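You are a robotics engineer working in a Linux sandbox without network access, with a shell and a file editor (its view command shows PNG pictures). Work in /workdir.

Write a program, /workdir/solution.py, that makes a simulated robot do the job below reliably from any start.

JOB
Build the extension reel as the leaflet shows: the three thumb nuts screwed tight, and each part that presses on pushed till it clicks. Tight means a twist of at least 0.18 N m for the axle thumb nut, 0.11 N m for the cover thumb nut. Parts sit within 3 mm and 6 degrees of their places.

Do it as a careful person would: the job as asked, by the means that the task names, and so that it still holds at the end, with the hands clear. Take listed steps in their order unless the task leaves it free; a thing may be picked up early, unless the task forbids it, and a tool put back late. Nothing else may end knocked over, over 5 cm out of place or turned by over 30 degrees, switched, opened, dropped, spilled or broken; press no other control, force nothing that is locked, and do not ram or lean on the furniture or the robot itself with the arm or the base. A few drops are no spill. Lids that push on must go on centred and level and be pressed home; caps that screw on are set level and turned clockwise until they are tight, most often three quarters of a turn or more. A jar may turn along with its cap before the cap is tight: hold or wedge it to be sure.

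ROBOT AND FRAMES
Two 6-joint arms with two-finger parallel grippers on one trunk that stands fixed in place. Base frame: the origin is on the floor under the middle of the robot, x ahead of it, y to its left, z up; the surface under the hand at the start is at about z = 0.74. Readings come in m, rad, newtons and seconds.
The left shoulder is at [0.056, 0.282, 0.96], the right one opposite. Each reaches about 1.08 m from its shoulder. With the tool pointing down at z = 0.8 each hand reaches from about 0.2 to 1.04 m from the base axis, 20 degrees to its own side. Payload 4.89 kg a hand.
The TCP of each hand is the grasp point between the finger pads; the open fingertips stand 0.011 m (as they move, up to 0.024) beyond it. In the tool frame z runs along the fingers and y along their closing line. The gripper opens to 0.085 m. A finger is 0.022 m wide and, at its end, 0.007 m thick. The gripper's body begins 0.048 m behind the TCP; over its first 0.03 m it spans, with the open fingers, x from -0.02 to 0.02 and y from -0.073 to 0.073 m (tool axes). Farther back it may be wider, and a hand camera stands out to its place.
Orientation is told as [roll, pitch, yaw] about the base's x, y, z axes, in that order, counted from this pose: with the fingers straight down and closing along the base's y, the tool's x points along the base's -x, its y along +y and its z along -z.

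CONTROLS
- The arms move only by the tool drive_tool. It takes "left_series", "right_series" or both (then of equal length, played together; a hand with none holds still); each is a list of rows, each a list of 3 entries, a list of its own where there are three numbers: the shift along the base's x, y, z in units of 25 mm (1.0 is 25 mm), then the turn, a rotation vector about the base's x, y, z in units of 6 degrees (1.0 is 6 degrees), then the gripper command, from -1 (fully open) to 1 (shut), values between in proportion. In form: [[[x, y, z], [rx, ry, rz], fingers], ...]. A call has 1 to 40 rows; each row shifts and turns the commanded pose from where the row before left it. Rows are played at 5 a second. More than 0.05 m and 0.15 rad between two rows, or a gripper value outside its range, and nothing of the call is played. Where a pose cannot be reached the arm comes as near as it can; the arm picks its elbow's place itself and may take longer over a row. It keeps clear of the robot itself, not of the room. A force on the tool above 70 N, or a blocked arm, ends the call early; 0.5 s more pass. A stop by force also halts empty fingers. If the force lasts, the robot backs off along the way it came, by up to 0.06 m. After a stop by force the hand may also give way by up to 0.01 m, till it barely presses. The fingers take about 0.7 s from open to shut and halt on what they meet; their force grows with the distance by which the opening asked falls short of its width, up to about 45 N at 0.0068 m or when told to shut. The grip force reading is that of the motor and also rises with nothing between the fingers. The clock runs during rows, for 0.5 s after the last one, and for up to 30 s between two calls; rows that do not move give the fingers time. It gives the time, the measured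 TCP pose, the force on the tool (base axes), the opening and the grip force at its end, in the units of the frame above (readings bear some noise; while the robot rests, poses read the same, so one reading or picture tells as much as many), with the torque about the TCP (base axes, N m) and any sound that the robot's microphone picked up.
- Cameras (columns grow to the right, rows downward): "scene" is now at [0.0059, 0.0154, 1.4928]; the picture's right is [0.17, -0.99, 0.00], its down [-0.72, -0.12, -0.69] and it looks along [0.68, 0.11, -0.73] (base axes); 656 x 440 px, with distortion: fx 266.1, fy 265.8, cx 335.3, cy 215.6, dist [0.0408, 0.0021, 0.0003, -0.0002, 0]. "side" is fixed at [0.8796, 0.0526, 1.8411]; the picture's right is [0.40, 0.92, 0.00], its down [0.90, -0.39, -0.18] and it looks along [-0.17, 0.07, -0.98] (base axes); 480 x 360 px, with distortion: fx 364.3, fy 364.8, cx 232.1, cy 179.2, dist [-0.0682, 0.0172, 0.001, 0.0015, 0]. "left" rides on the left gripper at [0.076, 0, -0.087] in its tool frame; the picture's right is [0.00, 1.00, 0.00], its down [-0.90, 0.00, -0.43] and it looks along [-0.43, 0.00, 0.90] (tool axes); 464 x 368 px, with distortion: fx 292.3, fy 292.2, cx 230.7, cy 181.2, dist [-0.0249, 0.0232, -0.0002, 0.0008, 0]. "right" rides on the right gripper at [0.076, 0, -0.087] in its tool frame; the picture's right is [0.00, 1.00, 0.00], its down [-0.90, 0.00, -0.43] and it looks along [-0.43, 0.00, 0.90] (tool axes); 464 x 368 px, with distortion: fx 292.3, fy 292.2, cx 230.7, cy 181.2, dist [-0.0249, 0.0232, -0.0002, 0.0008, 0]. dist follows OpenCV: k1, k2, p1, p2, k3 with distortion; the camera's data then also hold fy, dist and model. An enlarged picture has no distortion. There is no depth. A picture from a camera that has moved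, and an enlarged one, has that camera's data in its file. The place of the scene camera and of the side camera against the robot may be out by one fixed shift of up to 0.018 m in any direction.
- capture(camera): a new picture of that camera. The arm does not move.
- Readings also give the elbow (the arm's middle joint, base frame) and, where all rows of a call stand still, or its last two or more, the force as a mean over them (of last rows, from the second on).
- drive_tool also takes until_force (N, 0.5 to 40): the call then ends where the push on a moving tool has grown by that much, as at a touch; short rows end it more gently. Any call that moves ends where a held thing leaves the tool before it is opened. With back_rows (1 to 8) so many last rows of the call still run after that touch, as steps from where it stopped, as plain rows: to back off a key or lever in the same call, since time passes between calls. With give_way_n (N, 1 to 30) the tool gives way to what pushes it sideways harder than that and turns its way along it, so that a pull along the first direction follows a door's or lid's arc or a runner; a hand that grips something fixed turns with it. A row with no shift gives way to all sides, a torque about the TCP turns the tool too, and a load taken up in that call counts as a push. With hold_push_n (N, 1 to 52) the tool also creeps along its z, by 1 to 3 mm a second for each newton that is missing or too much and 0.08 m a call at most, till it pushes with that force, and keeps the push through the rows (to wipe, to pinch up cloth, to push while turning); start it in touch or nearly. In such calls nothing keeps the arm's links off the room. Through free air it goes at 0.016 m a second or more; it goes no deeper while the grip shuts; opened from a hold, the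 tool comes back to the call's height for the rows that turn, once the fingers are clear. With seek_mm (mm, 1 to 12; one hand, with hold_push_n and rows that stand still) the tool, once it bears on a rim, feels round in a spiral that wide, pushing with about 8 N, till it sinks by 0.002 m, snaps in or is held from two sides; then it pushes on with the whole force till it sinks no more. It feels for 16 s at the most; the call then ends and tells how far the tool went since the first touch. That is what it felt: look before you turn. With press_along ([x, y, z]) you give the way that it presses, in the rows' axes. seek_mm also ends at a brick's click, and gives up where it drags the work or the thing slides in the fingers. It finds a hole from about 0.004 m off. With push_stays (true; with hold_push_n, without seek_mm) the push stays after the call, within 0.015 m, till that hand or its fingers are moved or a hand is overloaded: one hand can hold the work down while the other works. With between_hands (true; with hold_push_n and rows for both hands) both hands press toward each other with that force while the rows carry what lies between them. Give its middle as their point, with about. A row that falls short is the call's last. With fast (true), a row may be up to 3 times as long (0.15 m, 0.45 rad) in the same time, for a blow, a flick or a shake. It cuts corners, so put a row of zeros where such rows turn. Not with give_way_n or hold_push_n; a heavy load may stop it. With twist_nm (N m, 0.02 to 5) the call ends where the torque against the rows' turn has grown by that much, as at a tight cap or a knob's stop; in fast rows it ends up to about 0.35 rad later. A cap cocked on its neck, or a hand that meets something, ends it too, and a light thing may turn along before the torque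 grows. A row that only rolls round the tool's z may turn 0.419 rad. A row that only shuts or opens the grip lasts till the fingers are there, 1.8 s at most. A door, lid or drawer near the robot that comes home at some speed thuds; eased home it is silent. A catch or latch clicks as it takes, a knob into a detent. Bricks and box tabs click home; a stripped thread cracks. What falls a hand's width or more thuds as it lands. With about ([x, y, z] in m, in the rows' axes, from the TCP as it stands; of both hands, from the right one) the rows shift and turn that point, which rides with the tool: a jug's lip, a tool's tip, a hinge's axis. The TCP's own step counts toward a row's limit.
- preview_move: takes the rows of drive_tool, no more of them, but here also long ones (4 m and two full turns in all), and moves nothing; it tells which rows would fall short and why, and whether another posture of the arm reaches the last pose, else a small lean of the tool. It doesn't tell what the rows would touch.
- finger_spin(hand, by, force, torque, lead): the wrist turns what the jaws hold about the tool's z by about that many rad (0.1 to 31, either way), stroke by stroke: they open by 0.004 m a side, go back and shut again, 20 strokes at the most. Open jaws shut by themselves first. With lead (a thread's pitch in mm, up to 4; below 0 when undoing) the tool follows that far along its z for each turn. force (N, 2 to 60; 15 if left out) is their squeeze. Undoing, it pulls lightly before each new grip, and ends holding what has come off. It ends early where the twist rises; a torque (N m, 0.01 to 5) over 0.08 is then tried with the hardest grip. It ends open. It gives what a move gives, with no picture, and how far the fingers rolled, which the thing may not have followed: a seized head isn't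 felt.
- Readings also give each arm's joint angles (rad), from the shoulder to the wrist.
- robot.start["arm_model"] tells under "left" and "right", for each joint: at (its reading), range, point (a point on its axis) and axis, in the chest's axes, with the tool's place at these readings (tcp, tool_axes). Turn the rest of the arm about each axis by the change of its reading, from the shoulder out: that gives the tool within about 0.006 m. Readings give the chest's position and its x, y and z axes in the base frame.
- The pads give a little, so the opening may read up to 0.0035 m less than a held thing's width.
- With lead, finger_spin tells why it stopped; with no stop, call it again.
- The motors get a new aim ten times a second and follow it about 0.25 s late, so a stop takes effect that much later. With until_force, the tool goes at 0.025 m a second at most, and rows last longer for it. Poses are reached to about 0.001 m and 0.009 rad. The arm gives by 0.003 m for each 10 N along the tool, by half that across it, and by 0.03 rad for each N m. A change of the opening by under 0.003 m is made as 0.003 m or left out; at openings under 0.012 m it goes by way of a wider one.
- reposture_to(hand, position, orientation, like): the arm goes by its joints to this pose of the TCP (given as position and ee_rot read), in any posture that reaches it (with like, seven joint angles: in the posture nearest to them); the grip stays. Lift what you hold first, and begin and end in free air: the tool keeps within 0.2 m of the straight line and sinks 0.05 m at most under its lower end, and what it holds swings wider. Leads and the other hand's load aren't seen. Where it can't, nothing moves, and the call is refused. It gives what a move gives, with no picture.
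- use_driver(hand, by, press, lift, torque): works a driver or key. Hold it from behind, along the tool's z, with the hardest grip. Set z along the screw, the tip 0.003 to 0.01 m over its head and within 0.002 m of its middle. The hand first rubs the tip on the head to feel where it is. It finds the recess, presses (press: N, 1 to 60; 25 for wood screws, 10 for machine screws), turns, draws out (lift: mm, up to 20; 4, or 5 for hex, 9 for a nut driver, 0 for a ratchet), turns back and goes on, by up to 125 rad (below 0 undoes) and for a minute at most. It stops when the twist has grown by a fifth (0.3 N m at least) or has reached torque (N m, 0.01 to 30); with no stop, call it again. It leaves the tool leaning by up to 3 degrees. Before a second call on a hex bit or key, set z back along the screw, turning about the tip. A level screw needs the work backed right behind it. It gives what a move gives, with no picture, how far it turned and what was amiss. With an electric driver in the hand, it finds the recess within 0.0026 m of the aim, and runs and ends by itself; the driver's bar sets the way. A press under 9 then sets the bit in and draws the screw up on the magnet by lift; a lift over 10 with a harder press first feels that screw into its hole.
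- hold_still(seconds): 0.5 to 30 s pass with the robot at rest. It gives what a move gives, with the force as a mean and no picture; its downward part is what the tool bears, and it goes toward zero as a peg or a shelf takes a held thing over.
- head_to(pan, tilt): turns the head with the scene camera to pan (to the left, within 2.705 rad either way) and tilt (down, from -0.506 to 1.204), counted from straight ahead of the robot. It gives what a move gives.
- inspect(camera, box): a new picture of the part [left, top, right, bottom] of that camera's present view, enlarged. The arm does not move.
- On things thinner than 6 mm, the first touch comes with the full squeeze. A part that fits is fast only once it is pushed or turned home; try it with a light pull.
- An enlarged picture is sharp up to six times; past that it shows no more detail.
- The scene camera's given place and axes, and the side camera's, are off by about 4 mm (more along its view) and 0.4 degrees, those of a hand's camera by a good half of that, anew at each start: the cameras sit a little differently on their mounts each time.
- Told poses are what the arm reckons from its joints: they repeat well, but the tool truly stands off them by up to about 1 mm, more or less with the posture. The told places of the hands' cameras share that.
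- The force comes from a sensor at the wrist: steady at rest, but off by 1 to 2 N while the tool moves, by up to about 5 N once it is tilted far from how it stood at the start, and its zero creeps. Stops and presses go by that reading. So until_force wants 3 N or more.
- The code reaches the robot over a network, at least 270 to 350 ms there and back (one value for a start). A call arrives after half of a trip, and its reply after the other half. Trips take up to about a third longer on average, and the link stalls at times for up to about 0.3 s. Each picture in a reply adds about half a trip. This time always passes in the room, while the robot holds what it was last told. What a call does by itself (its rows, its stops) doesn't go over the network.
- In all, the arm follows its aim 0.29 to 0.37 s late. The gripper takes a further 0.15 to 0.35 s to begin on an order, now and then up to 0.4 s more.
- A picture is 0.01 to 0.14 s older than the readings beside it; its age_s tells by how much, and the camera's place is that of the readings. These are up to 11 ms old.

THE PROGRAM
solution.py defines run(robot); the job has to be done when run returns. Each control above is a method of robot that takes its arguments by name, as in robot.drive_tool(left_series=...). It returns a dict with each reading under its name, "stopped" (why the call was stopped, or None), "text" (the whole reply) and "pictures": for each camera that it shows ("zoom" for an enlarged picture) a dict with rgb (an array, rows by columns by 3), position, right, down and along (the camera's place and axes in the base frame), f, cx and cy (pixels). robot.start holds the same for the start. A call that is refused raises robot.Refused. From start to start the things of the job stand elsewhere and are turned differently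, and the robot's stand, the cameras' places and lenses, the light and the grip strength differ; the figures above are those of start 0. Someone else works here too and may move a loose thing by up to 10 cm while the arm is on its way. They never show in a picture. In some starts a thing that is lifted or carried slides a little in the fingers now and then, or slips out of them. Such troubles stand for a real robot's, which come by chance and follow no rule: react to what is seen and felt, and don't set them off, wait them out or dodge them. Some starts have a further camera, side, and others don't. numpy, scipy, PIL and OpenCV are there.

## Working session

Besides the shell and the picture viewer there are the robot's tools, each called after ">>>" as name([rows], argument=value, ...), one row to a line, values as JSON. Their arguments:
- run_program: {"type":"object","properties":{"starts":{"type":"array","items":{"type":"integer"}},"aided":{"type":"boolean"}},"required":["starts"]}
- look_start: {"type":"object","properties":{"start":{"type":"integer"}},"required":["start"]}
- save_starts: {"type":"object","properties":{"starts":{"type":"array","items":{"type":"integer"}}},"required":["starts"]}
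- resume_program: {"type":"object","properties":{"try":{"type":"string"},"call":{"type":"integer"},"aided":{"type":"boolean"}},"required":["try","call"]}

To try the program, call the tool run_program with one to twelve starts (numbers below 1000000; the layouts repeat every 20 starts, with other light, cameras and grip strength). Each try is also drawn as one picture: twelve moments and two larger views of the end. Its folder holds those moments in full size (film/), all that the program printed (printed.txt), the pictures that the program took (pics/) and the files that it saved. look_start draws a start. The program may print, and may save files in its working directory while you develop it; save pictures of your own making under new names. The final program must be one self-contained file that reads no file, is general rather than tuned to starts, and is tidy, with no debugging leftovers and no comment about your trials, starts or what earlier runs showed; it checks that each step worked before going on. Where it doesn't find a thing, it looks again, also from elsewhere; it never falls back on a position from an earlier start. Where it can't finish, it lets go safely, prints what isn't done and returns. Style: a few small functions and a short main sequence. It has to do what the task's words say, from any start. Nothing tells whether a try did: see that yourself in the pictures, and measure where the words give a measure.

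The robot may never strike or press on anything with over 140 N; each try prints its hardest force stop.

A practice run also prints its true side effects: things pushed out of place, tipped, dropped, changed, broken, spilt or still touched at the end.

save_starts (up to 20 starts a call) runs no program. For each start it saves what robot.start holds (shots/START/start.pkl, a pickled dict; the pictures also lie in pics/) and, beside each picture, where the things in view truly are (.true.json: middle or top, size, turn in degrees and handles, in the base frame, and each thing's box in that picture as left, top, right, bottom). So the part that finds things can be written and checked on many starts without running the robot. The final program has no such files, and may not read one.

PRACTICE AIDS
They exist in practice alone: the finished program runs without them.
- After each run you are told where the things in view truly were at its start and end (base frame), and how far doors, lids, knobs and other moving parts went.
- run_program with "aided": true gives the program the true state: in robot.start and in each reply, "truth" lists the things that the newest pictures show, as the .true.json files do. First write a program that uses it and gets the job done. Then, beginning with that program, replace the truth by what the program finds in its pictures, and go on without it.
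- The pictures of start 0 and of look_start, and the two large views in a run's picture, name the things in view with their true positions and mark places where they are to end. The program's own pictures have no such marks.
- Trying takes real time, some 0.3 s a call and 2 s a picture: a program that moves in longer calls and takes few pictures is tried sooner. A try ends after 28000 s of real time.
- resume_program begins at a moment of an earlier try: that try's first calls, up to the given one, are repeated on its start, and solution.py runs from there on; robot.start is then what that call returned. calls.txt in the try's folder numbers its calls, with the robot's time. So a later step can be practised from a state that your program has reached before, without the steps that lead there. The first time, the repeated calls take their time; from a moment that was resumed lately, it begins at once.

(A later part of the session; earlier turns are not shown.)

```bash
cd /workdir/dev && cat p4_parts.py p5_world.py
```

```text
# ---------------------------------------------------------------- the kit
# A part's frame sits in the middle of its foot, with z up, x toward the handle and y to the left, as built.

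STUDS = ((56, 0), (-56, 0))
SHAPES = {
    "shell": Shape(
        [lathe((8, 8.5), (8, 35.1), (7, 36.1)), lathe((3.95, 36.1), (3.95, 50.3), (3, 51.6)),
         block(25.8, 32.6, 0, 21.7, (-102.9, 0)), *[block(52.4, 19, 0, 22.8, (110.2, y)) for y in (45, -45)]],
        [ring(3, 51.6), ring(7, 36.1), ring(92.8, 52.8), ring(88.6, 52.8), oblong(12.7, 22.7, 21.7, (-104.5, 0)),
         *[oblong(9.7, 9.7, 23.5, (124, y)) for y in (45, -45)]],
        [*tube(88.8, 92.8, 0, 52.8), lathe((90, 0), (90, 8.5))]),
    "closed shell": Shape(
        [lathe((93.6, 53.9), (93.6, 56.9), (92.1, 58.4)), block(20, 114, 23.5, 43.5, (124, 0), fillet=5),
         block(12, 22, 8, 48, (-104.5, 0), fillet=2)], [], [lathe((92.8, 0), (92.8, 52.8))]),
    "bearing bush": Shape(
        [lathe((19, 0), (19, 2.5)), lathe((12.95, 2.5), (12.95, 25.1), (11.6, 26.7))],
        [ring(8.4, 26.7), on_foot(ring(8.4, 0))]),
    "reel drum": Shape(
        [lathe((85, 0), (85, 2.4)), lathe((17.5, 2.4), (17.5, 22.4)),
         *[lathe((2.47, 40.9), (2.47, 55.6), (1.5, 57), at=at) for at in STUDS]],
        [ring(57.4, 40.9), ring(53.85, 40.9), ring(13.5, 22.4), *[ring(1.5, 57, at) for at in STUDS]],
        tube(53.9, 57.4, 2.4, 40.9)),
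    "axle washer": Shape([lathe((15.5, 0), (15.5, 1.8))], [ring(4.3, 1.8), on_foot(ring(4.3, 0))]),
    "axle thumb nut": Shape(
        [lathe((12.5, 0), (12.5, 4)), lathe((15.25, 4), (15.25, 12.5), (14.1, 14))],
        [ring(4.3, 14), on_foot(ring(4.3, 0)), on_foot(ring(12.5, 0))]),
    "carrying handle": Shape(
        [block(20, 114, 15, 35, fillet=5), *[block(8.9, 8.9, 0, 15, (0, y)) for y in (45, -45)]]),
    "lead guide": Shape(
        [block(12, 22, 0, 40, fillet=2)], [on_side(ring(4.65, 0, (0, 27)), x) for x in (6, -6)]),
    "drum cover": Shape(
        [lathe((93.6, 0), (93.6, 3), (92.1, 4.5)), lathe((4, 4.5), (4, 20.2), (3, 21), at=(0, -70)),
         block(54.2, 54.2, 4.5, 20, chamfer=0.8), block(22.6, 26.7, 4.5, 14, (0, 66.2), chamfer=0.8)],
        [*[ring(3.15, 4.5, at) for at in STUDS], oblong(46.7, 46.7, 20), oblong(16.7, 20.7, 14, (0, 66.2)),
         ring(3, 21, (0, -70))]),
    "cover thumb nut": Shape(
        [lathe((8, 0), (8, 4)), lathe((9.93, 4), (9.93, 22.4), (9, 24))],
        [ring(2.78, 24), ring(9, 24), on_foot(ring(2.78, 0)), on_foot(ring(8, 0))]),
    "thermal cutout": Shape([block(16, 20, 0, 22, fillet=1.8), lathe((3, 22), (3, 28), (2, 29))]),
    "reset button": Shape([lathe((7, 0), *rounded(7, 12.4, 2))], [on_foot(ring(3.3, 0))]),
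    "crank grip": Shape(
        [lathe((9.4, 0), (9.4, 17.3)), lathe((9.4, 17.3), (10.9, 21), *rounded(10.9, 30.7, 4))], [on_foot(ring(4.3, 0))]),
    "socket module": Shape(
        [block(46, 46, 0, 28, fillet=2.5)],
        [oblong(8.7, 4.7, 28, (11.1, 0)), oblong(4.7, 7.1, 28, (-11.1, 11.1)), oblong(4.7, 7.1, 28, (-11.1, -11.1))]),
    "board": Shape(
        [block(300, 800, -12, 0), block(26, 62, 0, 18, (-110, -320)), block(46, 8, 0, 8, (35, 357))], [],
        [block(1200, 100, -12, 900, (0, -730)), block(250, 300, -12, 60, (375, 510)), block(250, 300, -12, 60, (375, -530))]),
    "leaflet": Shape(
        [], [np.array([(0, 210, 4), (0, -210, 4), (150, -210, 264), (150, 210, 264)]) * MM],
        [block(195 - x, 420, 0, (x + 10) * 1.76, (97.5 + x / 2, 0)) for x in range(0, 150, 10)]),
}
AXLE_TOP = np.array([0, 0, 51.6]) * MM
WHITE, GREY, BLACK, ORANGE = (0.5, 0.03, -0.05), (0.2, 0.02, 0), (-0.9, 0.03, -0.02), (-0.3, 0.72, -0.3)
BLUE, BRASS, RED = (-0.2, -0.35, 0.41), (-0.4, 0.24, -0.72), (-0.4, 1.0, -0.1)
PALE = WHITE, GREY


@dataclass(frozen=True)
class Part:
    """How a part looks, is held and is fitted; lengths are in mm."""
    tint: tuple          # log brightness, red and blue against the board's grey
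    alike: int           # in how many turns about its z it fits the same
    widths: tuple        # across x and across y where the pads bear; 0 where they may not
    zone: tuple          # the heights between which the pads bear
    floor: float         # the lowest that the fingertips may reach
    base: str            # what it goes onto
    seat: tuple          # where its foot ends there
    entry: float         # how far above the seat it first meets something
    finish: str          # "lay", "press" or "screw"
    pitch: float = 0.0
    twist: float = 0.0


ROUND = 24
PARTS = {
    "bearing bush": Part(WHITE, ROUND, (0, 26), (6, 25), 4.5, "shell", (0, 0, 9), 27.1, "lay"),
    "reel drum": Part(ORANGE, 2, (0, 35), (8, 22), 7, "shell", (0, 0, 12.5), 23, "lay"),
    "axle washer": Part(WHITE, ROUND, (0, 31), (0, 1.8), -1.5, "shell", (0, 0, 36.2), 15.4, "lay"),
    "axle thumb nut": Part(BLUE, ROUND, (0, 30.5), (4.5, 12.5), 0, "shell", (0, 0, 38), 13.6, "screw", 1.25, 0.18),
    "carrying handle": Part(BLACK, 2, (20, 0), (20, 30), 15, "shell", (124, 0, 8.5), 15, "press"),
    "lead guide": Part(GREY, 2, (12, 22), (2, 38), 0, "shell", (-104.5, 0, 8), 13.7, "press"),
    "drum cover": Part(ORANGE, 1, (54.2, 54.2), (9, 19), 7.5, "reel drum", (0, 0, 41.4), 15.6, "lay"),
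    "cover thumb nut 1": Part(BRASS, ROUND, (0, 19.9), (13, 22), 0, "reel drum", (56, 0, 46.3), 10.7, "screw", 0.8, 0.11),
    "cover thumb nut 2": Part(BRASS, ROUND, (0, 19.9), (13, 22), 0, "reel drum", (-56, 0, 46.3), 10.7, "screw", 0.8, 0.11),
    "thermal cutout": Part(BLACK, 2, (16, 20), (2, 20), 0, "drum cover", (0, 66.2, 4.5), 9.5, "press"),
    "reset button": Part(RED, ROUND, (0, 14), (1, 10), -7.5, "thermal cutout", (0, 0, 22), 7, "press"),
    "crank grip": Part(BLACK, ROUND, (0, 21.8), (19, 27), 0, "drum cover", (0, -70, 4.5), 16.5, "press"),
    "socket module": Part(WHITE, 1, (46, 46), (3, 26), 0, "drum cover", (0, 0, 4.5), 15.5, "press"),
}
FACES = {"up": np.eye(3), "broad": turn(Y * np.pi / 2), "narrow": turn(X * np.pi / 2), "down": turn(Y * np.pi)}


def shape_of(name):
    return SHAPES[name.rstrip(" 12")]


def turns_freely(name):
    """Whether a fitted part goes round with the drum."""
    return name != "shell" and (name == "reel drum" or turns_freely(PARTS[name].base))


def kin_of(name):
    """The parts that colour alone does not tell from this one."""
    return [other for other, part in PARTS.items() if part.tint == PARTS[name].tint or {part.tint, PARTS[name].tint} == {*PALE}]


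def resting_rotations(name):
    """The ways in which a loose part may stand, lie or lean, each turned to all sides."""
    if PARTS[name].tint == ORANGE:
        return [[turn(Z * angle) for angle in np.radians(np.arange(0, 360, 5))]]
    yaws = [turn(Z * angle) for angle in np.radians(np.arange(0, 360, 15))]
    if PARTS[name].alike != ROUND:
        leans = [np.eye(3), *[turn(0.33 * way) for way in (X, -X, Y, -Y)]]
        return [[yaw @ lean @ face for yaw in yaws] for face in FACES.values() for lean in leans]
    return [[FACES["up"]], [FACES["down"]], *[[yaw @ turn(Y * tilt) for yaw in yaws] for tilt in np.radians(np.arange(18, 170, 18))]]


def best_fits(shape, poses, views, reaches, count=1):
    fits = [refine(shape, p, views, freedom(3, 10), reaches) for p in poses]
    return sorted(fits, key=lambda p: -support(shape, p, views)[1])[:count]


def pin_down(name, p, views):
    """The exact pose of a part that is about at p, or turned over there."""
    shape, turns = shape_of(name), [0 * Z, X, Y, Z, Z / 2, -Z / 2]
    flips = [turn(vector * np.pi) for vector in turns[:{ROUND: 2, 2: 3, 1: 6}[PARTS[name].alike]]]
    p = best_fits(shape, [p @ pose(shape.middle - flip @ shape.middle, flip) for flip in flips], views, (2, 1.2, 0.7, 0.4, 0.25))[0]
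    if name == "axle washer" and tilt_of(p) > 90:
        p = p @ pose(2 * shape.middle, flips[1])
    flat = refine(shape, levelled(p), views, freedom(2, (0.01, 0.01, 3)), (0.7, 0.4, 0.25)) if tilt_of(p) < 4 else p
    return flat if support(shape, flat, views)[1] > 0.95 * support(shape, p, views)[1] else p


def recognise(name, views, spot, across):
    """The pose near the spot in which the part suits the pictures best."""
    shape, size = shape_of(name), across / 12 / MM
    tries = [guess(shape, group, spot, views, across, 0.012) for group in resting_rotations(name)]
    tries = best_fits(shape, tries, views, (2 * size, 1.2 * size, 0.7 * size), 3)
    return pin_down(name, best_fits(shape, tries, views, (1.2, 0.7, 0.4))[0], views)


# ---------------------------------------------------------------- the room to move in

CELL, CORNER = 2 * MM, np.array([-0.2, -1.2])
BOARD_THICKNESS = 12 * MM


def fingertip(width):
    """How far the fingertips stand beyond the TCP at an opening."""
    return np.sqrt(0.05715 ** 2 - (width / 2 - 0.006) ** 2) - 0.033


def gripper_boxes(width):
    """The gripper as boxes in the tool frame: pads, their backs and their links first, then the body and camera."""
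    half, tip = width / 2 / MM, fingertip(width) / MM
    fingers = [(22, 7, tip - 38, tip, half + 3.5), (16, 7, tip - 38, tip - 6, half + 10), (28, 32, tip - 58, tip - 38, half + 14)]
    return [*[block(*box, (0, side * y)) for *box, y in fingers for side in (1, -1)],
            block(40, 146, -100, -62), block(40, 40, -100, -48), block(93, 80, -150, -80, (-6.5, 0)),
            block(40, 32, -115, -80, (82, 0))]


def skin(points, gap):
    """Points on the surface of the box that bounds these."""
    axes = [np.linspace(a, b, int(np.ceil((b - a) / gap)) + 1) for a, b in zip(points.min(0), points.max(0))]
    grid = np.stack(np.meshgrid(*axes), -1).reshape(-1, 3)
    return grid[((grid == grid.min(0)) | (grid == grid.max(0))).any(1)]


class Terrain:
    """The heights of all that stands on the table."""

    def __init__(self, places, table):
        self.table = table
        self.heights = np.full((1200, 850), table, np.float32)
        bodies = [moved(p, solid) for name, p in places.items() for solid in shape_of(name).body]
        for solid in sorted(bodies, key=lambda points: points[:, 2].max()):
            outline = cv2.convexHull(np.round((solid[:, :2] - CORNER) / CELL * 16).astype(np.int32))
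            cv2.fillConvexPoly(self.heights, outline, float(solid[:, 2].max()), shift=4)
        self.widened = {0: self.heights}

    def height(self, points, margin=0):
        """The greatest height within a margin (in cells) of each point."""
        if margin not in self.widened:
            self.widened[margin] = cv2.dilate(self.heights, np.ones((2 * margin + 1,) * 2))
        column, row = np.moveaxis(np.round(np.nan_to_num(points[..., :2] - CORNER) / CELL).astype(int), -1, 0)
        return self.widened[margin][row.clip(0, 1199), column.clip(0, 849)]

    def gap(self, poses, points, margin):
        """For each pose, the least height of these points over the terrain."""
        gaps = [np.zeros(0)]
        for first in range(0, len(poses), 500):
            some = poses[first:first + 500]
            placed = points @ some[:, :3, :3].transpose(0, 2, 1) + some[:, None, :3, 3]
            gaps.append((placed[..., 2] - self.height(placed, margin)).min(1))
        return np.concatenate(gaps)

    def clearance(self, side, hands, width, margin=1):
        """For each hand pose, the gripper's least height over the terrain; -1 where the arm cannot be there."""
        hands = np.reshape(hands, (-1, 4, 4))
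        angles, bones = posture(side, hands)
        fits = ~np.isnan(angles).any(1) & (bones[..., 2] - 0.065 > self.height(bones, 42)).all(1)
        boxes, result = gripper_boxes(width), np.full(len(hands), -1.0)
        fingers = np.vstack([skin(box, 6 * MM) for box in boxes[:4]])
        body = np.vstack([skin(box, 18 * MM) for box in boxes[4:]])
        result[fits] = np.minimum(self.gap(hands[fits], fingers, margin), self.gap(hands[fits], body, margin + 4) - 3 * MM)
        return result

    def in_sight(self, eyes, targets):
        rays = targets[..., None, :] + (eyes - targets)[..., None, :] * np.linspace(0.2, 1, 30)[:, None] ** 2
        return (rays[..., 2] > self.height(rays)).all(-1)


class Chart:
    """The colours of the work place seen from above, for telling where a part may lie."""

    def __init__(self, places, terrain, views):
        self.points = moved(places["board"], np.mgrid[-0.19:0.3:CELL, -0.6:0.6:CELL, :1].transpose(3, 1, 2, 0)[0])
        self.points[..., 2] = terrain.height(self.points)
        self.board = np.abs(self.points[..., 2] - places["board"][2, 3]) < MM
        above, layers = self.points + 6 * MM * Z, []
        for view in views:
            seen = view.shows(above.reshape(-1, 3)).reshape(self.board.shape)
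            seen[seen] = terrain.in_sight(view.camera[:3, 3], above[seen])
            logs = cv2.remap(np.log(view.image + 8), view.project(above).astype(np.float32), None, cv2.INTER_LINEAR)
            tints = np.dstack([logs.mean(2), logs[..., 0] - logs[..., 1], logs[..., 2] - logs[..., 1]])
            grey = seen & self.board & (np.abs(tints[..., 1]) < 0.2)
            if grey.sum() > 500:
                layers.append(np.where(seen[..., None], tints - np.median(tints[grey], axis=0), np.nan))
        self.tints = np.array(layers)

    def under(self, places, names, over=0.0):
        return Terrain({name: places[name] for name in names if name in places}, 0).height(self.points, 4) > over

    def contrast(self, places):
        """How much each point of the bare board differs in brightness from the board around it."""
        bare = self.board & ~self.under(places, PARTS) & (np.abs(self.tints[..., 2]) < 0.15)
        light = np.nan_to_num(self.tints[..., 0])
        sums, counts = (gaussian_filter(layers, (0, 10, 10)) for layers in (light * bare, 1.0 * bare))
        return np.where(self.board, 1 - np.exp(-((light - sums / (counts + 1e-6)) / 0.15) ** 2), 1)

    def spots(self, name, places):
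        """Yields the spots that look most like the part, leaving out those that known things account for."""
        tint, radius = PARTS[name].tint, shape_of(name).radius
        spread = np.array([0.25 if tint in PALE else 0.5, 0.13, 0.13])
        likeness = np.exp(-0.5 * (((self.tints - tint) / spread) ** 2).sum(-1)) * (self.contrast(places) if tint in PALE else 1)
        likeness = np.nansum(likeness, axis=0) / np.isfinite(likeness).sum(0).clip(1)
        likeness *= ~self.under(places, ["leaflet", *kin_of(name), *["shell"] * (tint == BLACK)])
        likeness *= ~self.under(places, ["board"], places["board"][2, 3] + 0.04)
        blobs = gaussian_filter(likeness, radius / CELL / 2) - gaussian_filter(likeness, radius / CELL * 1.5)
        while blobs.max() > 0.03:
            spot = self.points[np.unravel_index(blobs.argmax(), blobs.shape)]
            blobs[np.linalg.norm(self.points[..., :2] - spot[:2], axis=2) < max(radius, 0.02)] = 0
            yield spot
```

```bash
cd /workdir/dev && cat p6_arm.py p7_plan.py
```

```text
# ---------------------------------------------------------------- one arm

OPEN = 0.085
REST = np.zeros(6)
DETOUR = np.array([2 * MM, 2 * MM, 3 * MM, 0.02, 0.02, 0.02])


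class Trouble(Exception):
    """A step did not work out."""


@functools.cache
def hull_points(name):
    points = shape_of(name).points
    outer, faces = skin(points, 8 * MM), faces_of(points)
    return np.vstack([points[::2], outer[(outer @ faces[:, :3].T + faces[:, 3]).max(1) < 3 * MM]])


class Arm:
    def __init__(self, robot, side):
        self.robot, self.side, self.reading = robot, side, robot.start
        self.opening = OPEN
        self.mount = np.eye(4)      # how the camera sits against where it is told to be
        self.skew = np.zeros(6)     # from the told TCP to the one that goes with the told camera
        self.load = None            # the name of the part in the fingers
        self.held = np.eye(4)       # and its pose in the tool frame
        self.clicked = False        # whether a click was heard since this was last cleared
        self.home = pose([0.45, 0.5, 1.05] if side == "left" else [0.42, -0.33, 1.05], DOWN)
        picture = robot.start["pictures"][side]
        self.lens = picture["f"], np.array([picture["cx"], picture["cy"]]), np.array(picture["rgb"].shape[1::-1])

    def read(self, name):
        return np.array(self.reading[f"{self.side}_{name}"])

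    @property
    def hand(self):
        roll, pitch, yaw = self.read("ee_rot")
        return nudged(pose(self.read("position"), turn(Z * yaw) @ turn(Y * pitch) @ turn(X * roll) @ DOWN), self.skew)

    @property
    def width(self):
        return float(self.read("grip_width"))

    def play(self, steps, **options):
        """Plays steps (shift and turn in the base frame); returns why they were stopped, if they were."""
        grip = float(np.clip(1 - 2 * self.opening / OPEN, -1, 1))
        rows = [[(step[:3] / 0.025).tolist(), (step[3:] / np.radians(6)).tolist(), grip] for step in steps]
        for first in range(0, len(rows), 40):
            self.reading = self.robot.drive_tool(**{f"{self.side}_series": rows[first:first + 40]}, **options)
            self.clicked |= any(sound in str(self.reading.get("heard")) for sound in ("snap", "click"))
            if self.reading["stopped"]:
                break
        return self.reading["stopped"]

    def way(self, start, goal, stride):
        """Poses on the straight line from start to goal, turning as the joints would."""
        first, last = posture(self.side, [start, goal])[0]
        swing = np.linalg.norm(difference(goal, start)[3:])
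        by_joints = not np.isnan(first + last).any() and np.abs(last - first).max() > 0.3
        if by_joints:
            swing = max(np.linalg.norm(turn_vector(hand_rotation(self.side, first + (last - first) * (t + 0.1))
                                                   @ hand_rotation(self.side, first + (last - first) * t).T))
                        for t in (0, 0.3, 0.6, 0.9)) * 10
        count = int(max(np.linalg.norm(goal[:3, 3] - start[:3, 3]) / stride, swing / 0.135)) + 1
        poses = [nudged(start, difference(goal, start) * k / count) for k in range(1, count)]
        for k, p in enumerate(poses if by_joints else (), 1):
            p[:3, :3] = hand_rotation(self.side, first + (last - first) * k / count)
        return [*poses, goal]

    def move(self, *goals):
        """Goes straight through the goals."""
        poses = [self.hand]
        for goal in goals:
            poses += [*self.way(poses[-1], goal, 0.03 if self.load else 0.045), goal]
        stopped = self.play([difference(b, a) for a, b in zip(poses, poses[1:])])
        if stopped:
            raise Trouble(f"the {self.side} arm was {stopped}")

    def shift(self, by, stride=0.015, **options):
        """Shifts the hand without turning it; tells whether it was stopped."""
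        count = int(np.linalg.norm(by) / stride) + 1
        return bool(self.play([np.r_[by / count, 0, 0, 0]] * count, **options))

    def feel(self, by, force, stride=3 * MM):
        """Shifts the hand slowly; tells whether it met something on the way."""
        return self.shift(by, stride, until_force=force)

    def push(self, force, rows=6, **options):
        """Presses straight down with a force."""
        return self.play([REST] * rows, hold_push_n=force, press_along=[0, 0, -1], **options)

    def settle(self, goal):
        """Takes out what is left of the way to the goal, by a detour since the joints do not follow tiny steps."""
        for _ in range(3):
            error = difference(goal, self.hand)
            if np.linalg.norm(error[:2]) < 0.45 * MM and np.abs(error[3:]).max() < 0.0055:
                return
            self.move(nudged(goal, DETOUR), goal)

    def room(self, terrain, hands):
        """The clearance that gripper and load have in passing through these poses."""
        hands = np.reshape(hands, (-1, 4, 4))
        gaps = terrain.clearance(self.side, hands, max(self.width, self.opening), 4)
        return np.minimum(gaps, terrain.gap(hands, moved(self.held, hull_points(self.load)), 4)) if self.load else gaps

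    def travel(self, terrain, goal):
        """Goes to the goal well over all that stands in between; only right above its ends may the way be tight."""
        start = self.hand
        ends = np.array([start, goal])
        tight = self.room(terrain, ends) - 4 * MM
        for lift, pull in sorted(itertools.product((0, 0.03, 0.06, 0.1, 0.16), (0, 0.04, 0.1, 0.2)), key=sum):
            level = max(start[2, 3], goal[2, 3]) + lift
            stops = [shifted(p, [-pull, 0, level - p[2, 3]]) for p in ends] if lift or pull else []
            poses = np.array([p for a, b in zip([start, *stops], [*stops, goal]) for p in self.way(a, b, 5 * MM)])
            apart = poses[:, None] - ends
            aside = np.linalg.norm(apart[..., :2, 3], axis=2) + 0.07 * np.linalg.norm(apart[..., :3, :3], axis=(2, 3))
            needed = np.where(aside < 3 * MM, tight, tight.clip(-0.02) + 1.5 * aside).min(1)
            if (self.room(terrain, poses) >= np.minimum(needed, 0.025 if self.load else 0.017)).all():
                return self.move(*stops, goal)
        raise Trouble(f"the {self.side} arm found no free way")

    def fingers(self, opening):
        self.opening = float(np.clip(opening, 0, OPEN))
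        self.play([REST])

    def look(self, target, radius):
        """A picture of what lies within the radius of the target."""
        f, centre, size = self.lens
        seen = moved(inverse(self.hand @ CAMERA @ self.mount), target)
        half = np.minimum(max(f * radius / seen[2], size[1] / 12) * size / size[1], size / 2)
        middle = np.clip(seen[:2] / seen[2] * f + centre, half, size - half)
        box = np.round(np.r_[middle - half, middle + half]).astype(int).tolist()
        view = View(self.robot.inspect(camera=self.side, box=box)["pictures"]["zoom"], self.mount)
        self.skew = self.skew + difference(view.told @ inverse(CAMERA), self.hand)
        view.screens = view.fingers = [faces_of(moved(self.hand, box)) for box in gripper_boxes(self.width)[:6]]
        return view

    def vantages(self, terrain, target, aim):
        """Free hand poses that have the target at the aim (tool frame), what each costs, and their lines of sight."""
        away = unit((target - MIRROR[self.side][:3, :3] @ PAN_AXIS) * [1, 1, 0])
        leans = [np.cross(away, Z) * angle for angle in (0, 0.15, 0.3, 0.5, 0.7, -0.25)] + [0.3 * away, -0.3 * away]
        rotations = [turn(lean) @ turn(Z * yaw) @ DOWN for lean in leans for yaw in np.radians(np.arange(0, 360, 22.5))]
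        options = np.array([pose(target - rotation @ aim * far, rotation) for far in (1, 1.6) for rotation in rotations])
        options = options[(self.room(terrain, options) > 0.018) & np.isfinite(posture(self.side, options + pose(5 * MM * away) - pose())[0][:, 0])]
        if not len(options):
            raise Trouble(f"the {self.side} arm cannot look at {np.round(target, 2)}")
        eyes = (options @ CAMERA)[:, :3, 3]
        costs = 2 * ~terrain.in_sight(eyes, target) + 0.04 * posture(self.side, options)[0][:, 5] ** 2
        costs += 8 * np.linalg.norm(options[:, :3, 3] - target, axis=1)
        return options, costs, (eyes - target) / np.linalg.norm(eyes - target, axis=1)[:, None]

    def survey(self, terrain, sights, height):
        """Pictures of each sight (a point and a radius) from two sides, if possible by a mere half turn of the wrist."""
        self.opening = OPEN
        options, costs, rays = self.vantages(terrain, np.mean([point for point, _ in sights], axis=0), height * Z)
        fingers = options[:, :3, 2]
        costs += 1.5 * np.linalg.norm(fingers + Z, axis=1)
        totals = costs + costs[:, None] + np.linalg.norm(fingers - fingers[:, None], axis=2)
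        totals -= 5 * np.linalg.norm(rays - rays[:, None], axis=2).clip(0, 0.95)
        pair, views = options[list(np.unravel_index(totals.argmin(), totals.shape))], []
        rolls = posture(self.side, [self.hand, *pair])[0][:, 5]
        for vantage in pair[np.argsort(np.abs(rolls[1:] - rolls[0]))]:
            self.travel(terrain, vantage)
            views += [self.look(point, radius) for point, radius in sights]
        return views

    def look_down(self, terrain, target):
        """A wide, steep picture from high above the target."""
        self.opening = OPEN
        options, costs, rays = self.vantages(terrain, target, np.array([-0.046, 0, 0.274]))
        costs += 0.2 * np.abs(posture(self.side, options)[0][:, 5]) - 2.5 * rays[:, 2]
        self.travel(terrain, options[costs.argmin()])
        return self.look(target, 1.0)


# ---------------------------------------------------------------- choosing a grip

SLACK = 8 * MM
LEANS = np.radians(np.arange(-168.75, 181, 11.25))


@dataclass
class Move:
    """A part's way from where it is to a target, in one grip of one arm."""
    cost: float
    arm: Arm
    width: float
    grip: np.ndarray      # the hand in the part's frame
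    start: np.ndarray     # the part's pose before
    target: np.ndarray    # and after


def grips_across(face, leans, floor):
    """Hand poses whose pads close along y on a face (corners in mm), by where their tips are, and how poor a hold each is."""
    (left, low), (right, high) = np.array(face) * MM
    points = np.mgrid[left:right:9j, :1, low:high:16j].reshape(3, -1).T
    tips = np.mgrid[-13.5:14:1.5, :1, max(floor, face[0][1] - 14):face[1][1] + 11:1.5].reshape(3, -1).T * MM
    plenty = max(1, (high - low) * max(right - left, 12 * MM) / (200 * MM ** 2))
    hands, costs = [], []
    for lean in leans:
        axes = turn(Y * lean) @ DOWN
        across, _, ahead = np.moveaxis((points - tips[:, None]) @ axes, -1, 0)
        borne = (np.abs(across) < 10 * MM) & (ahead < -MM) & (ahead > -0.036)
        hold = (borne.mean(1) * plenty).clip(0, 1) ** (0.5 if right > left else 1)
        off_middle = np.abs((across * borne).sum(1) / borne.sum(1).clip(1)) + 0.5 * np.abs(tips[:, 0])
        good = (hold > 0.35) & (off_middle < 12 * MM) & (tips[:, 2] - 11 * MM * abs(np.sin(lean)) > (floor - 0.1) * MM)
        hands += [pose(tip, axes) for tip in tips[good]]
        costs += list((3 * (1 - hold) + 80 * off_middle + 10 * (-ahead.min(1)))[good])
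    return np.array(hands), np.array(costs)


@functools.cache
def grips_on(name):
    """For each way of closing on a part's sides: the width, hand poses in the part's frame, and their costs."""
    part, ways = PARTS[name], []
    for quarter in range(max(1, 4 // part.alike)):
        breadth, width = np.roll(part.widths, quarter)
        half = np.clip(breadth / 2 - 2, 0, 9)
        if width:
            hands, costs = grips_across(((-half, part.zone[0]), (half, part.zone[1])),
                                        [0] if part.tint == ORANGE else LEANS, part.floor)
            ways.append((width * MM, pose(rotation=turn(Z * quarter * np.pi / 2)) @ hands @ pose(-Z * fingertip(width * MM)), costs))
    return ways


@functools.cache
def end_grips_on(name):
    """The same for closing on a part's foot and top."""
    part, height = PARTS[name], 2 * shape_of(name).middle[2]
    foot, aside = (15 * MM, 24 * MM) if name == "carrying handle" else (0, 0)
    half = min(filter(None, part.widths)) / 2 - 2
    hands, costs = grips_across(((-half, -half), (half, half)), [0] if part.alike == ROUND else LEANS, -99)
    hands = pose([0, aside, (height + foot) / 2], turn(X * np.pi / 2)) @ hands
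    return [(height - foot, hands @ pose(-Z * fingertip(height - foot), turn(Z * roll)), costs + 1) for roll in (0, np.pi)]


def turned_alike(name, p):
    """The poses of a part that do not differ from p; of a round part that leans, one has its y level."""
    count = PARTS[name].alike
    first = np.arctan2(p[2, 1], p[2, 0]) if count == ROUND and tilt_of(p) % 172 > 8 else 0
    return np.array([p @ pose(rotation=turn(Z * (first + 2 * np.pi * k / count))) for k in range(count)])


def hand_costs(arm, terrain, hands, width, give=0.0, steepness=1.0):
    """How awkward each of these hand poses is; infinite where the fingers would need more than give of room."""
    shape, hands = hands.shape[:-2], hands.reshape(-1, 4, 4)
    tilt = np.arccos((-hands[:, 2, 2]).clip(-1, 1))
    pads = np.vstack(gripper_boxes(width)[:2] + gripper_boxes(width + SLACK)[:2])
    gaps = np.full(len(hands), -1.0)
    some = (tilt < 1.25) & (np.abs(hands[:, 2, 1]) < 0.6)
    gaps[some] = terrain.gap(hands[some], pads, 1)
    some = gaps > 1.5 * MM - give
    gaps[some] = np.minimum(gaps[some], terrain.clearance(arm.side, hands[some], width + SLACK))
    some = gaps > 1.5 * MM - give
    raised = hands[some] + pose(0.05 * Z) - pose()
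    angles, room = posture(arm.side, raised)[0], gaps[some] / MM
    costs = np.full(len(hands), np.inf)
    costs[some] = (steepness * (tilt[some] / 0.8) ** 2 + 6 * hands[some, 2, 1] ** 2
                   + 0.15 * (4 - room).clip(0) + 0.3 * (1.5 - room).clip(0)
                   + 0.05 * angles[:, 5] ** 2 + 3 * (0.6 - angles[:, 2]).clip(0) + 2 * (np.abs(angles[:, 4] - 1.57) - 0.9).clip(0))
    return np.nan_to_num(costs, nan=np.inf, posinf=np.inf).reshape(shape)


def target_costs(arm, terrain, name, targets, grips, width, seating):
    """What it costs to bring the part to each target in each grip."""
    part, hands = PARTS[name], targets @ grips[:, None]
    if not seating:
        return hand_costs(arm, terrain, hands, width, max(0, 1.5 - part.floor) * MM, 0.7)
    costs = hand_costs(arm, terrain, hands, width, (part.entry - 3) * MM, 8)
    costs[grips[:, 2, 2] > -0.8] = np.inf
    if part.finish == "screw":
        costs[(grips[:, 2, 2] > -0.999) | (np.abs(grips[:, 0, 3]) > 0.1 * MM)] = np.inf
    return costs


def best_move(arms, terrain, name, p, targets, seating, ways):
    """The least awkward way to take the part from pose p to one of the targets, or None."""
    starts, moves = turned_alike(name, p), []
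    for arm, (width, grips, costs) in itertools.product(arms, ways):
        picking = hand_costs(arm, terrain, starts @ grips[:, None], width) + costs[:, None]
        usable = np.isfinite(picking).any(1)
        grips, picking = grips[usable], picking[usable]
        if usable.any():
            placing = target_costs(arm, terrain, name, targets, grips, width, seating)
            totals = picking.min(1) + placing.min(1)
            k = totals.argmin()
            moves.append(Move(totals[k], arm, width, grips[k], starts[picking[k].argmin()], targets[placing[k].argmin()]))
    return min((move for move in moves if np.isfinite(move.cost)), key=lambda move: move.cost, default=None)
```

```bash
cd /workdir/dev && cat p8_bench.py
```

```text
# ---------------------------------------------------------------- finding things

class Bench:
    """The two arms, and where things were last seen."""

    def __init__(self, robot):
        self.robot = robot
        self.arms = [Arm(robot, "left"), Arm(robot, "right")]
        self.places = {}
        self.fitted = ["shell"]
        self.active = None

    def terrain(self, without=None):
        places = {name: p for name, p in self.places.items() if name != without}
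        return Terrain(places, self.places["board"][2, 3] - BOARD_THICKNESS)

    def use(self, arm):
        """Gives the work place to this arm (or to none), the other one going home."""
        if self.active not in (None, arm):
            self.active.opening = OPEN
            self.active.travel(self.terrain(), self.active.home)
        self.active = arm

    def arm_for(self, point):
        return self.arms[int(point[1] < self.places["board"][1, 3])]

    def screen(self, views, name, p):
        """Tells the views what stands between them and a part at pose p."""
        probes = moved(p, shape_of(name).points[::3])
        solids = [faces @ inverse(other) for key, other in self.places.items()
                  if key not in (name, "board", "leaflet") for faces in shape_of(key).faces]
        for view in views:
            view.screens = view.fingers + [faces for faces in solids if crosses(faces, view.camera[:3, 3], probes).any()]

    def find_shell(self):
        """Finds the shell and its board roughly, from the head."""
        station = Shape([], [oblong(300, 800, 0, (5, 0)), ring(92.8, 52.8), ring(88.6, 52.8)])
        height, width = self.robot.start["pictures"]["scene"]["rgb"].shape[:2]
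        for pan in (0.0, 0.3, -0.3):
            self.robot.head_to(pan=pan, tilt=0.8)
            box = [width // 5, height // 7, width * 4 // 5, height * 3 // 4]
            views = [View(self.robot.inspect(camera="scene", box=box)["pictures"]["zoom"])]
            tries = [guess(SHAPES["shell"], [np.eye(3)], np.array([x, y, 0.78]), views, 0.04, 0)
                     for x, y in itertools.product(np.arange(0.5, 1, 0.08), np.arange(-0.4, 0.41, 0.08))]
            fits = [refine(station, p, views, freedom((10, 10, 0.1), (0.1, 0.1, 2)), (15, 8)) for p in tries]
            shell = max(fits, key=lambda p: support(station, p, views)[1])
            note('scene', shell[:3, 3], support(station, shell, views)) # DEV
            if support(station, shell, views)[0] > 0.5:
                self.places = {"shell": shell, "board": shell, "leaflet": shell @ pose([0.17, 0.03, -BOARD_THICKNESS])}
                return
        raise Trouble("the reel's shell is not to be seen")

    def calibrate(self, arm):
        """Finds how the hand's camera sits, from looks at the shell from far and near and a touch on its axle."""
        self.use(arm)
        shape, shell, views = SHAPES["shell"], self.places["shell"], []
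        for height, radius, snap in ((0.19, 0.04, 25 * MM), (0.11, 0.025, 3 * MM), (0.05, 0.02, 2 * MM)):
            axle = moved(shell, 0.7 * AXLE_TOP)
            views += arm.survey(self.terrain(), [(axle, radius), (axle, 0.15)], height)
            for view in views:
                view.camera = view.told @ arm.mount
            shell = refine(shape, shell, views[::2], freedom((20, 20, 1), 0.02), (2, 1.2, 0.7), snap, calibrate=True)
            arm.mount = inverse(views[0].told) @ views[0].camera
            note('cal', shell[:3, 3] * 1e3, support(shape, shell, views[::2]), difference(arm.mount, np.eye(4)) * 1e3) # DEV
            if support(shape, shell, views[::2])[0] < 0.5:
                raise Trouble("the axle is not to be seen")
        shell = self.touch_axle(arm, shell)
        for view in views:
            view.camera = view.told @ arm.mount
        shell = refine(shape, shell, views, freedom((5, 5, 0.02), (0.02, 0.02, 2)), (2, 1.4, 1, 0.7, 0.5, 0.3, 0.3), calibrate=True)
        arm.mount = inverse(views[0].told) @ views[0].camera
        note('calibrated', arm.side, shell[:3, 3] * 1e3, np.degrees(yaw_of(shell)), support(shape, shell, views), difference(arm.mount, np.eye(4)) * 1e3) # DEV
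        self.places["shell"] = self.places["board"] = shell

    def touch_axle(self, arm, shell):
        """The shell's pose at the height at which a fingertip feels its axle."""
        arm.opening = 0.0
        stances = [pose(moved(shell, AXLE_TOP) + fingertip(0) * Z, turn(Z * yaw) @ DOWN) @ pose(3.5 * MM * Y) for yaw in (0, 1, -1)]
        stance = next((p for p in stances if np.isfinite(posture(arm.side, shifted(p, 0.03 * Z))[0]).all()), None)
        if stance is not None:
            arm.travel(self.terrain(), shifted(stance, 0.03 * Z))
            arm.shift(-0.022 * Z)
            if arm.feel(-0.016 * Z, 3, 1.2 * MM):
                note('touch', (arm.hand[2, 3] - stance[2, 3]) * 1e3, arm.read('contact_force')) # DEV
                shell = shifted(shell, (arm.hand[2, 3] - stance[2, 3]) * Z)
            arm.shift(0.04 * Z)
        return shell

    def overview(self, arm, offset=0.0):
        """Wide pictures of the arm's half of the table."""
        self.use(arm)
        terrain, side = self.terrain(), MIRROR[arm.side][1, 1]
        return [arm.look_down(terrain, moved(self.places["board"], [x + offset, (y - offset) * side, 0]))
                for x, y in ((-0.1, 0.16), (0.1, 0.16), (0.1, 0.44), (-0.1, 0.44))]

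    def find_room(self, views):
        """Finds the edges of the board, and the leaflet."""
        level, reaches = freedom((10, 10, 0.02), (0.02, 0.02, 2)), (10, 5, 3, 2)
        self.places["board"] = refine(SHAPES["board"], self.places["board"], views, level, reaches)
        shape, leaflet = SHAPES["leaflet"], self.places["leaflet"]
        for across in (0.08, 0.015):
            yaws = [turn(Z * yaw) for yaw in np.radians(np.arange(-6, 7, 1.5))]
            leaflet = guess(shape, yaws, moved(leaflet, shape.middle), views, across, 0)
        leaflet = refine(shape, leaflet, views, level, reaches)
        if support(shape, leaflet, views)[0] > 0.5:
            self.places["leaflet"] = leaflet

    def identify(self, spot, names):
        """Looks closely at a spot and notes which of these parts lies there, if any."""
        arm, radius = self.arm_for(spot), shape_of(names[0]).radius
        self.use(arm)
        spot, across = spot + min(radius / 2, 0.02) * Z, 0.01 + 0.4 * radius
        views = arm.survey(self.terrain(), [(spot, max(radius + across, 0.04))], 0.07 + 0.7 * radius)
        for name in names:
            self.screen(views, name, pose(spot - shape_of(name).middle))
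            p = recognise(name, views, spot, across)
            note('identify', name, spot, 'tilt', tilt_of(p), support(shape_of(name), p, views)) # DEV
            if support(shape_of(name), p, views)[0] > 0.56:
                self.places[name] = p
                return

    def find_parts(self, views):
        """Looks for the parts whose places are not known, the big and clear ones first."""
        chart = Chart(self.places, self.terrain(), views)
        for name in sorted(PARTS, key=lambda name: (PARTS[name].tint == GREY, -shape_of(name).radius)):
            spots = itertools.islice(chart.spots(name, self.places), 5)
            while name not in self.places and (spot := next(spots, None)) is not None:
                self.identify(spot, [name, *[other for other in kin_of(name) if other != name and other not in self.places]])

    def search(self, name):
        """Looks for a part all over, and again from elsewhere."""
        for offset in (0.0, 0.05, -0.05):
            for arm in sorted(self.arms, key=lambda arm: arm is not self.active):
                if name not in self.places:
                    self.find_parts(self.overview(arm, offset))
        if name not in self.places:
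            raise Trouble(f"the {name} is not to be found")

    def measure(self, arm, name):
        """Takes a close look at a part where it was last seen; of a fitted one, also at what it sits on."""
        self.use(arm)
        shape, base, fitted = shape_of(name), PARTS[name].base, name in self.fitted
        for _ in range(2):
            middle = moved(self.places[name], shape.middle)
            sights = [(middle, shape.radius + 0.012), (middle, max(0.07, shape.radius))][:1 + fitted]
            views = arm.survey(self.terrain(), sights, 0.045 + 0.8 * shape.radius)
            if not fitted or self.follow(self.rotor() if base == "reel drum" else base, views):
                break
            self.find_reel(arm)
        views, p = views[::len(sights)], self.places[name]
        self.screen(views, name, p)
        p = pin_down(name, refine(shape, p, views, freedom(3, 3), (1.5,), 4 * MM), views)
        if support(shape, p, views)[0] < 0.6:
            p = max(p, recognise(name, views, middle, 0.012 + 0.2 * shape.radius), key=lambda p: support(shape, p, views)[1])
        note('measure', name, arm.side, difference(p, self.places[name])[:3] * 1e3, 'tilt', tilt_of(p), support(shape, p, views)) # DEV
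        snap(views[0], [(shape, p)], name) # DEV
        self.places[name] = p
        if support(shape, p, views)[0] < 0.45:
            self.forget(name)
            raise Trouble(f"the {name} is not where it was")

    def forget(self, name):
        self.places.pop(name, None)
        self.fitted = [other for other in self.fitted if other != name]

    def seat(self, name):
        return self.places[PARTS[name].base] @ pose(np.array(PARTS[name].seat) * MM)

    def carry_along(self, name, p):
        """Notes that a fitted part is at pose p; the others shift with it, and those fixed to it turn too."""
        change, axle = p @ inverse(self.places[name]), self.places["shell"][:3, 3]
        shift = pose(moved(change, axle) - axle)
        for other in self.fitted:
            self.places[other] = (change if turns_freely(other) == turns_freely(name) else shift) @ self.places[other]

    def follow(self, name, views):
        """Notes how the reel has shifted, by a fitted part that the pictures show; tells whether they do."""
        shape, p, level = shape_of(name), self.places[name], freedom((3, 3, 1), (0.01, 0.01, 1.5))
        self.screen(views, name, p)
        p = refine(shape, refine(shape, p, views, level, (1.5,), 3 * MM), views, level)
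        note('follow', name, difference(p, self.places[name])[:3] * 1e3, np.degrees(difference(p, self.places[name])[5]), support(shape, p, views)) # DEV
        snap(views[0], [(shape, p)], name) # DEV
        if support(shape, p, views)[0] > 0.5:
            self.carry_along(name, p)
        return support(shape, p, views)[0] > 0.5

    def rotor(self):
        """The part that shows how the drum is turned."""
        return next((name for name in ("drum cover", "reel drum") if name in self.fitted), None)

    def find_again(self, name, shape, views, across, yaws):
        """Finds a fitted part that may have shifted so far and turned by one of these angles (degrees)."""
        p = self.places[name]
        for across, yaws in ((across, yaws), (min(across, 0.012), np.arange(-8, 9))):
            p = guess(shape, [turn(Z * yaw) @ p[:3, :3] for yaw in np.radians(yaws)], moved(p, shape.middle), views, across, 0)
        p = refine(shape, p, views, freedom((3, 3, 1), (0.01, 0.01, 2)))
        note('find_again', name, difference(p, self.places[name])[:3] * 1e3, np.degrees(difference(p, self.places[name])[5]), support(shape, p, views)) # DEV
        snap(views[0], [(shape, p)], name) # DEV
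        if support(shape, p, views)[0] < 0.4:
            raise Trouble(f"the {name} is not to be seen")
        self.carry_along(name, p)

    def find_reel(self, arm):
        """Finds from above how the shell stands, and how the drum is turned in it."""
        self.use(arm)
        views = arm.survey(self.terrain(), [(moved(self.places["shell"], [0.02, 0, 0.03]), 1.0)], 0.19)
        self.find_again("shell", SHAPES["closed shell" if self.rotor() == "drum cover" else "shell"], views, 0.12, np.arange(-40, 41, 4))
        if name := self.rotor():
            views = arm.survey(self.terrain(), [(moved(self.places["shell"], AXLE_TOP), 0.075)], 0.11)
            self.screen(views, name, self.places[name])
            self.find_again(name, shape_of(name), views, 0.006, np.arange(-180, 180, 2) / PARTS[name].alike)

    def measure_seat(self, arm, name):
        """Takes a close look at where a part is to go."""
        self.use(arm)
        part = PARTS[name]
        marks = {"carrying handle": [(0, 45), (0, -45)], "drum cover": STUDS}.get(name, [(0, 0)])
        for _ in range(2):
            sights = [(moved(self.seat(name), np.array([*mark, part.entry]) * MM), 0.035 if part.alike == 1 else 0.022) for mark in marks]
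            if self.follow(part.base, arm.survey(self.terrain(), sights, 0.02 + 0.035 * len(marks))):
                return
            self.find_reel(arm)
        raise Trouble(f"the place for the {name} is not to be seen")
```

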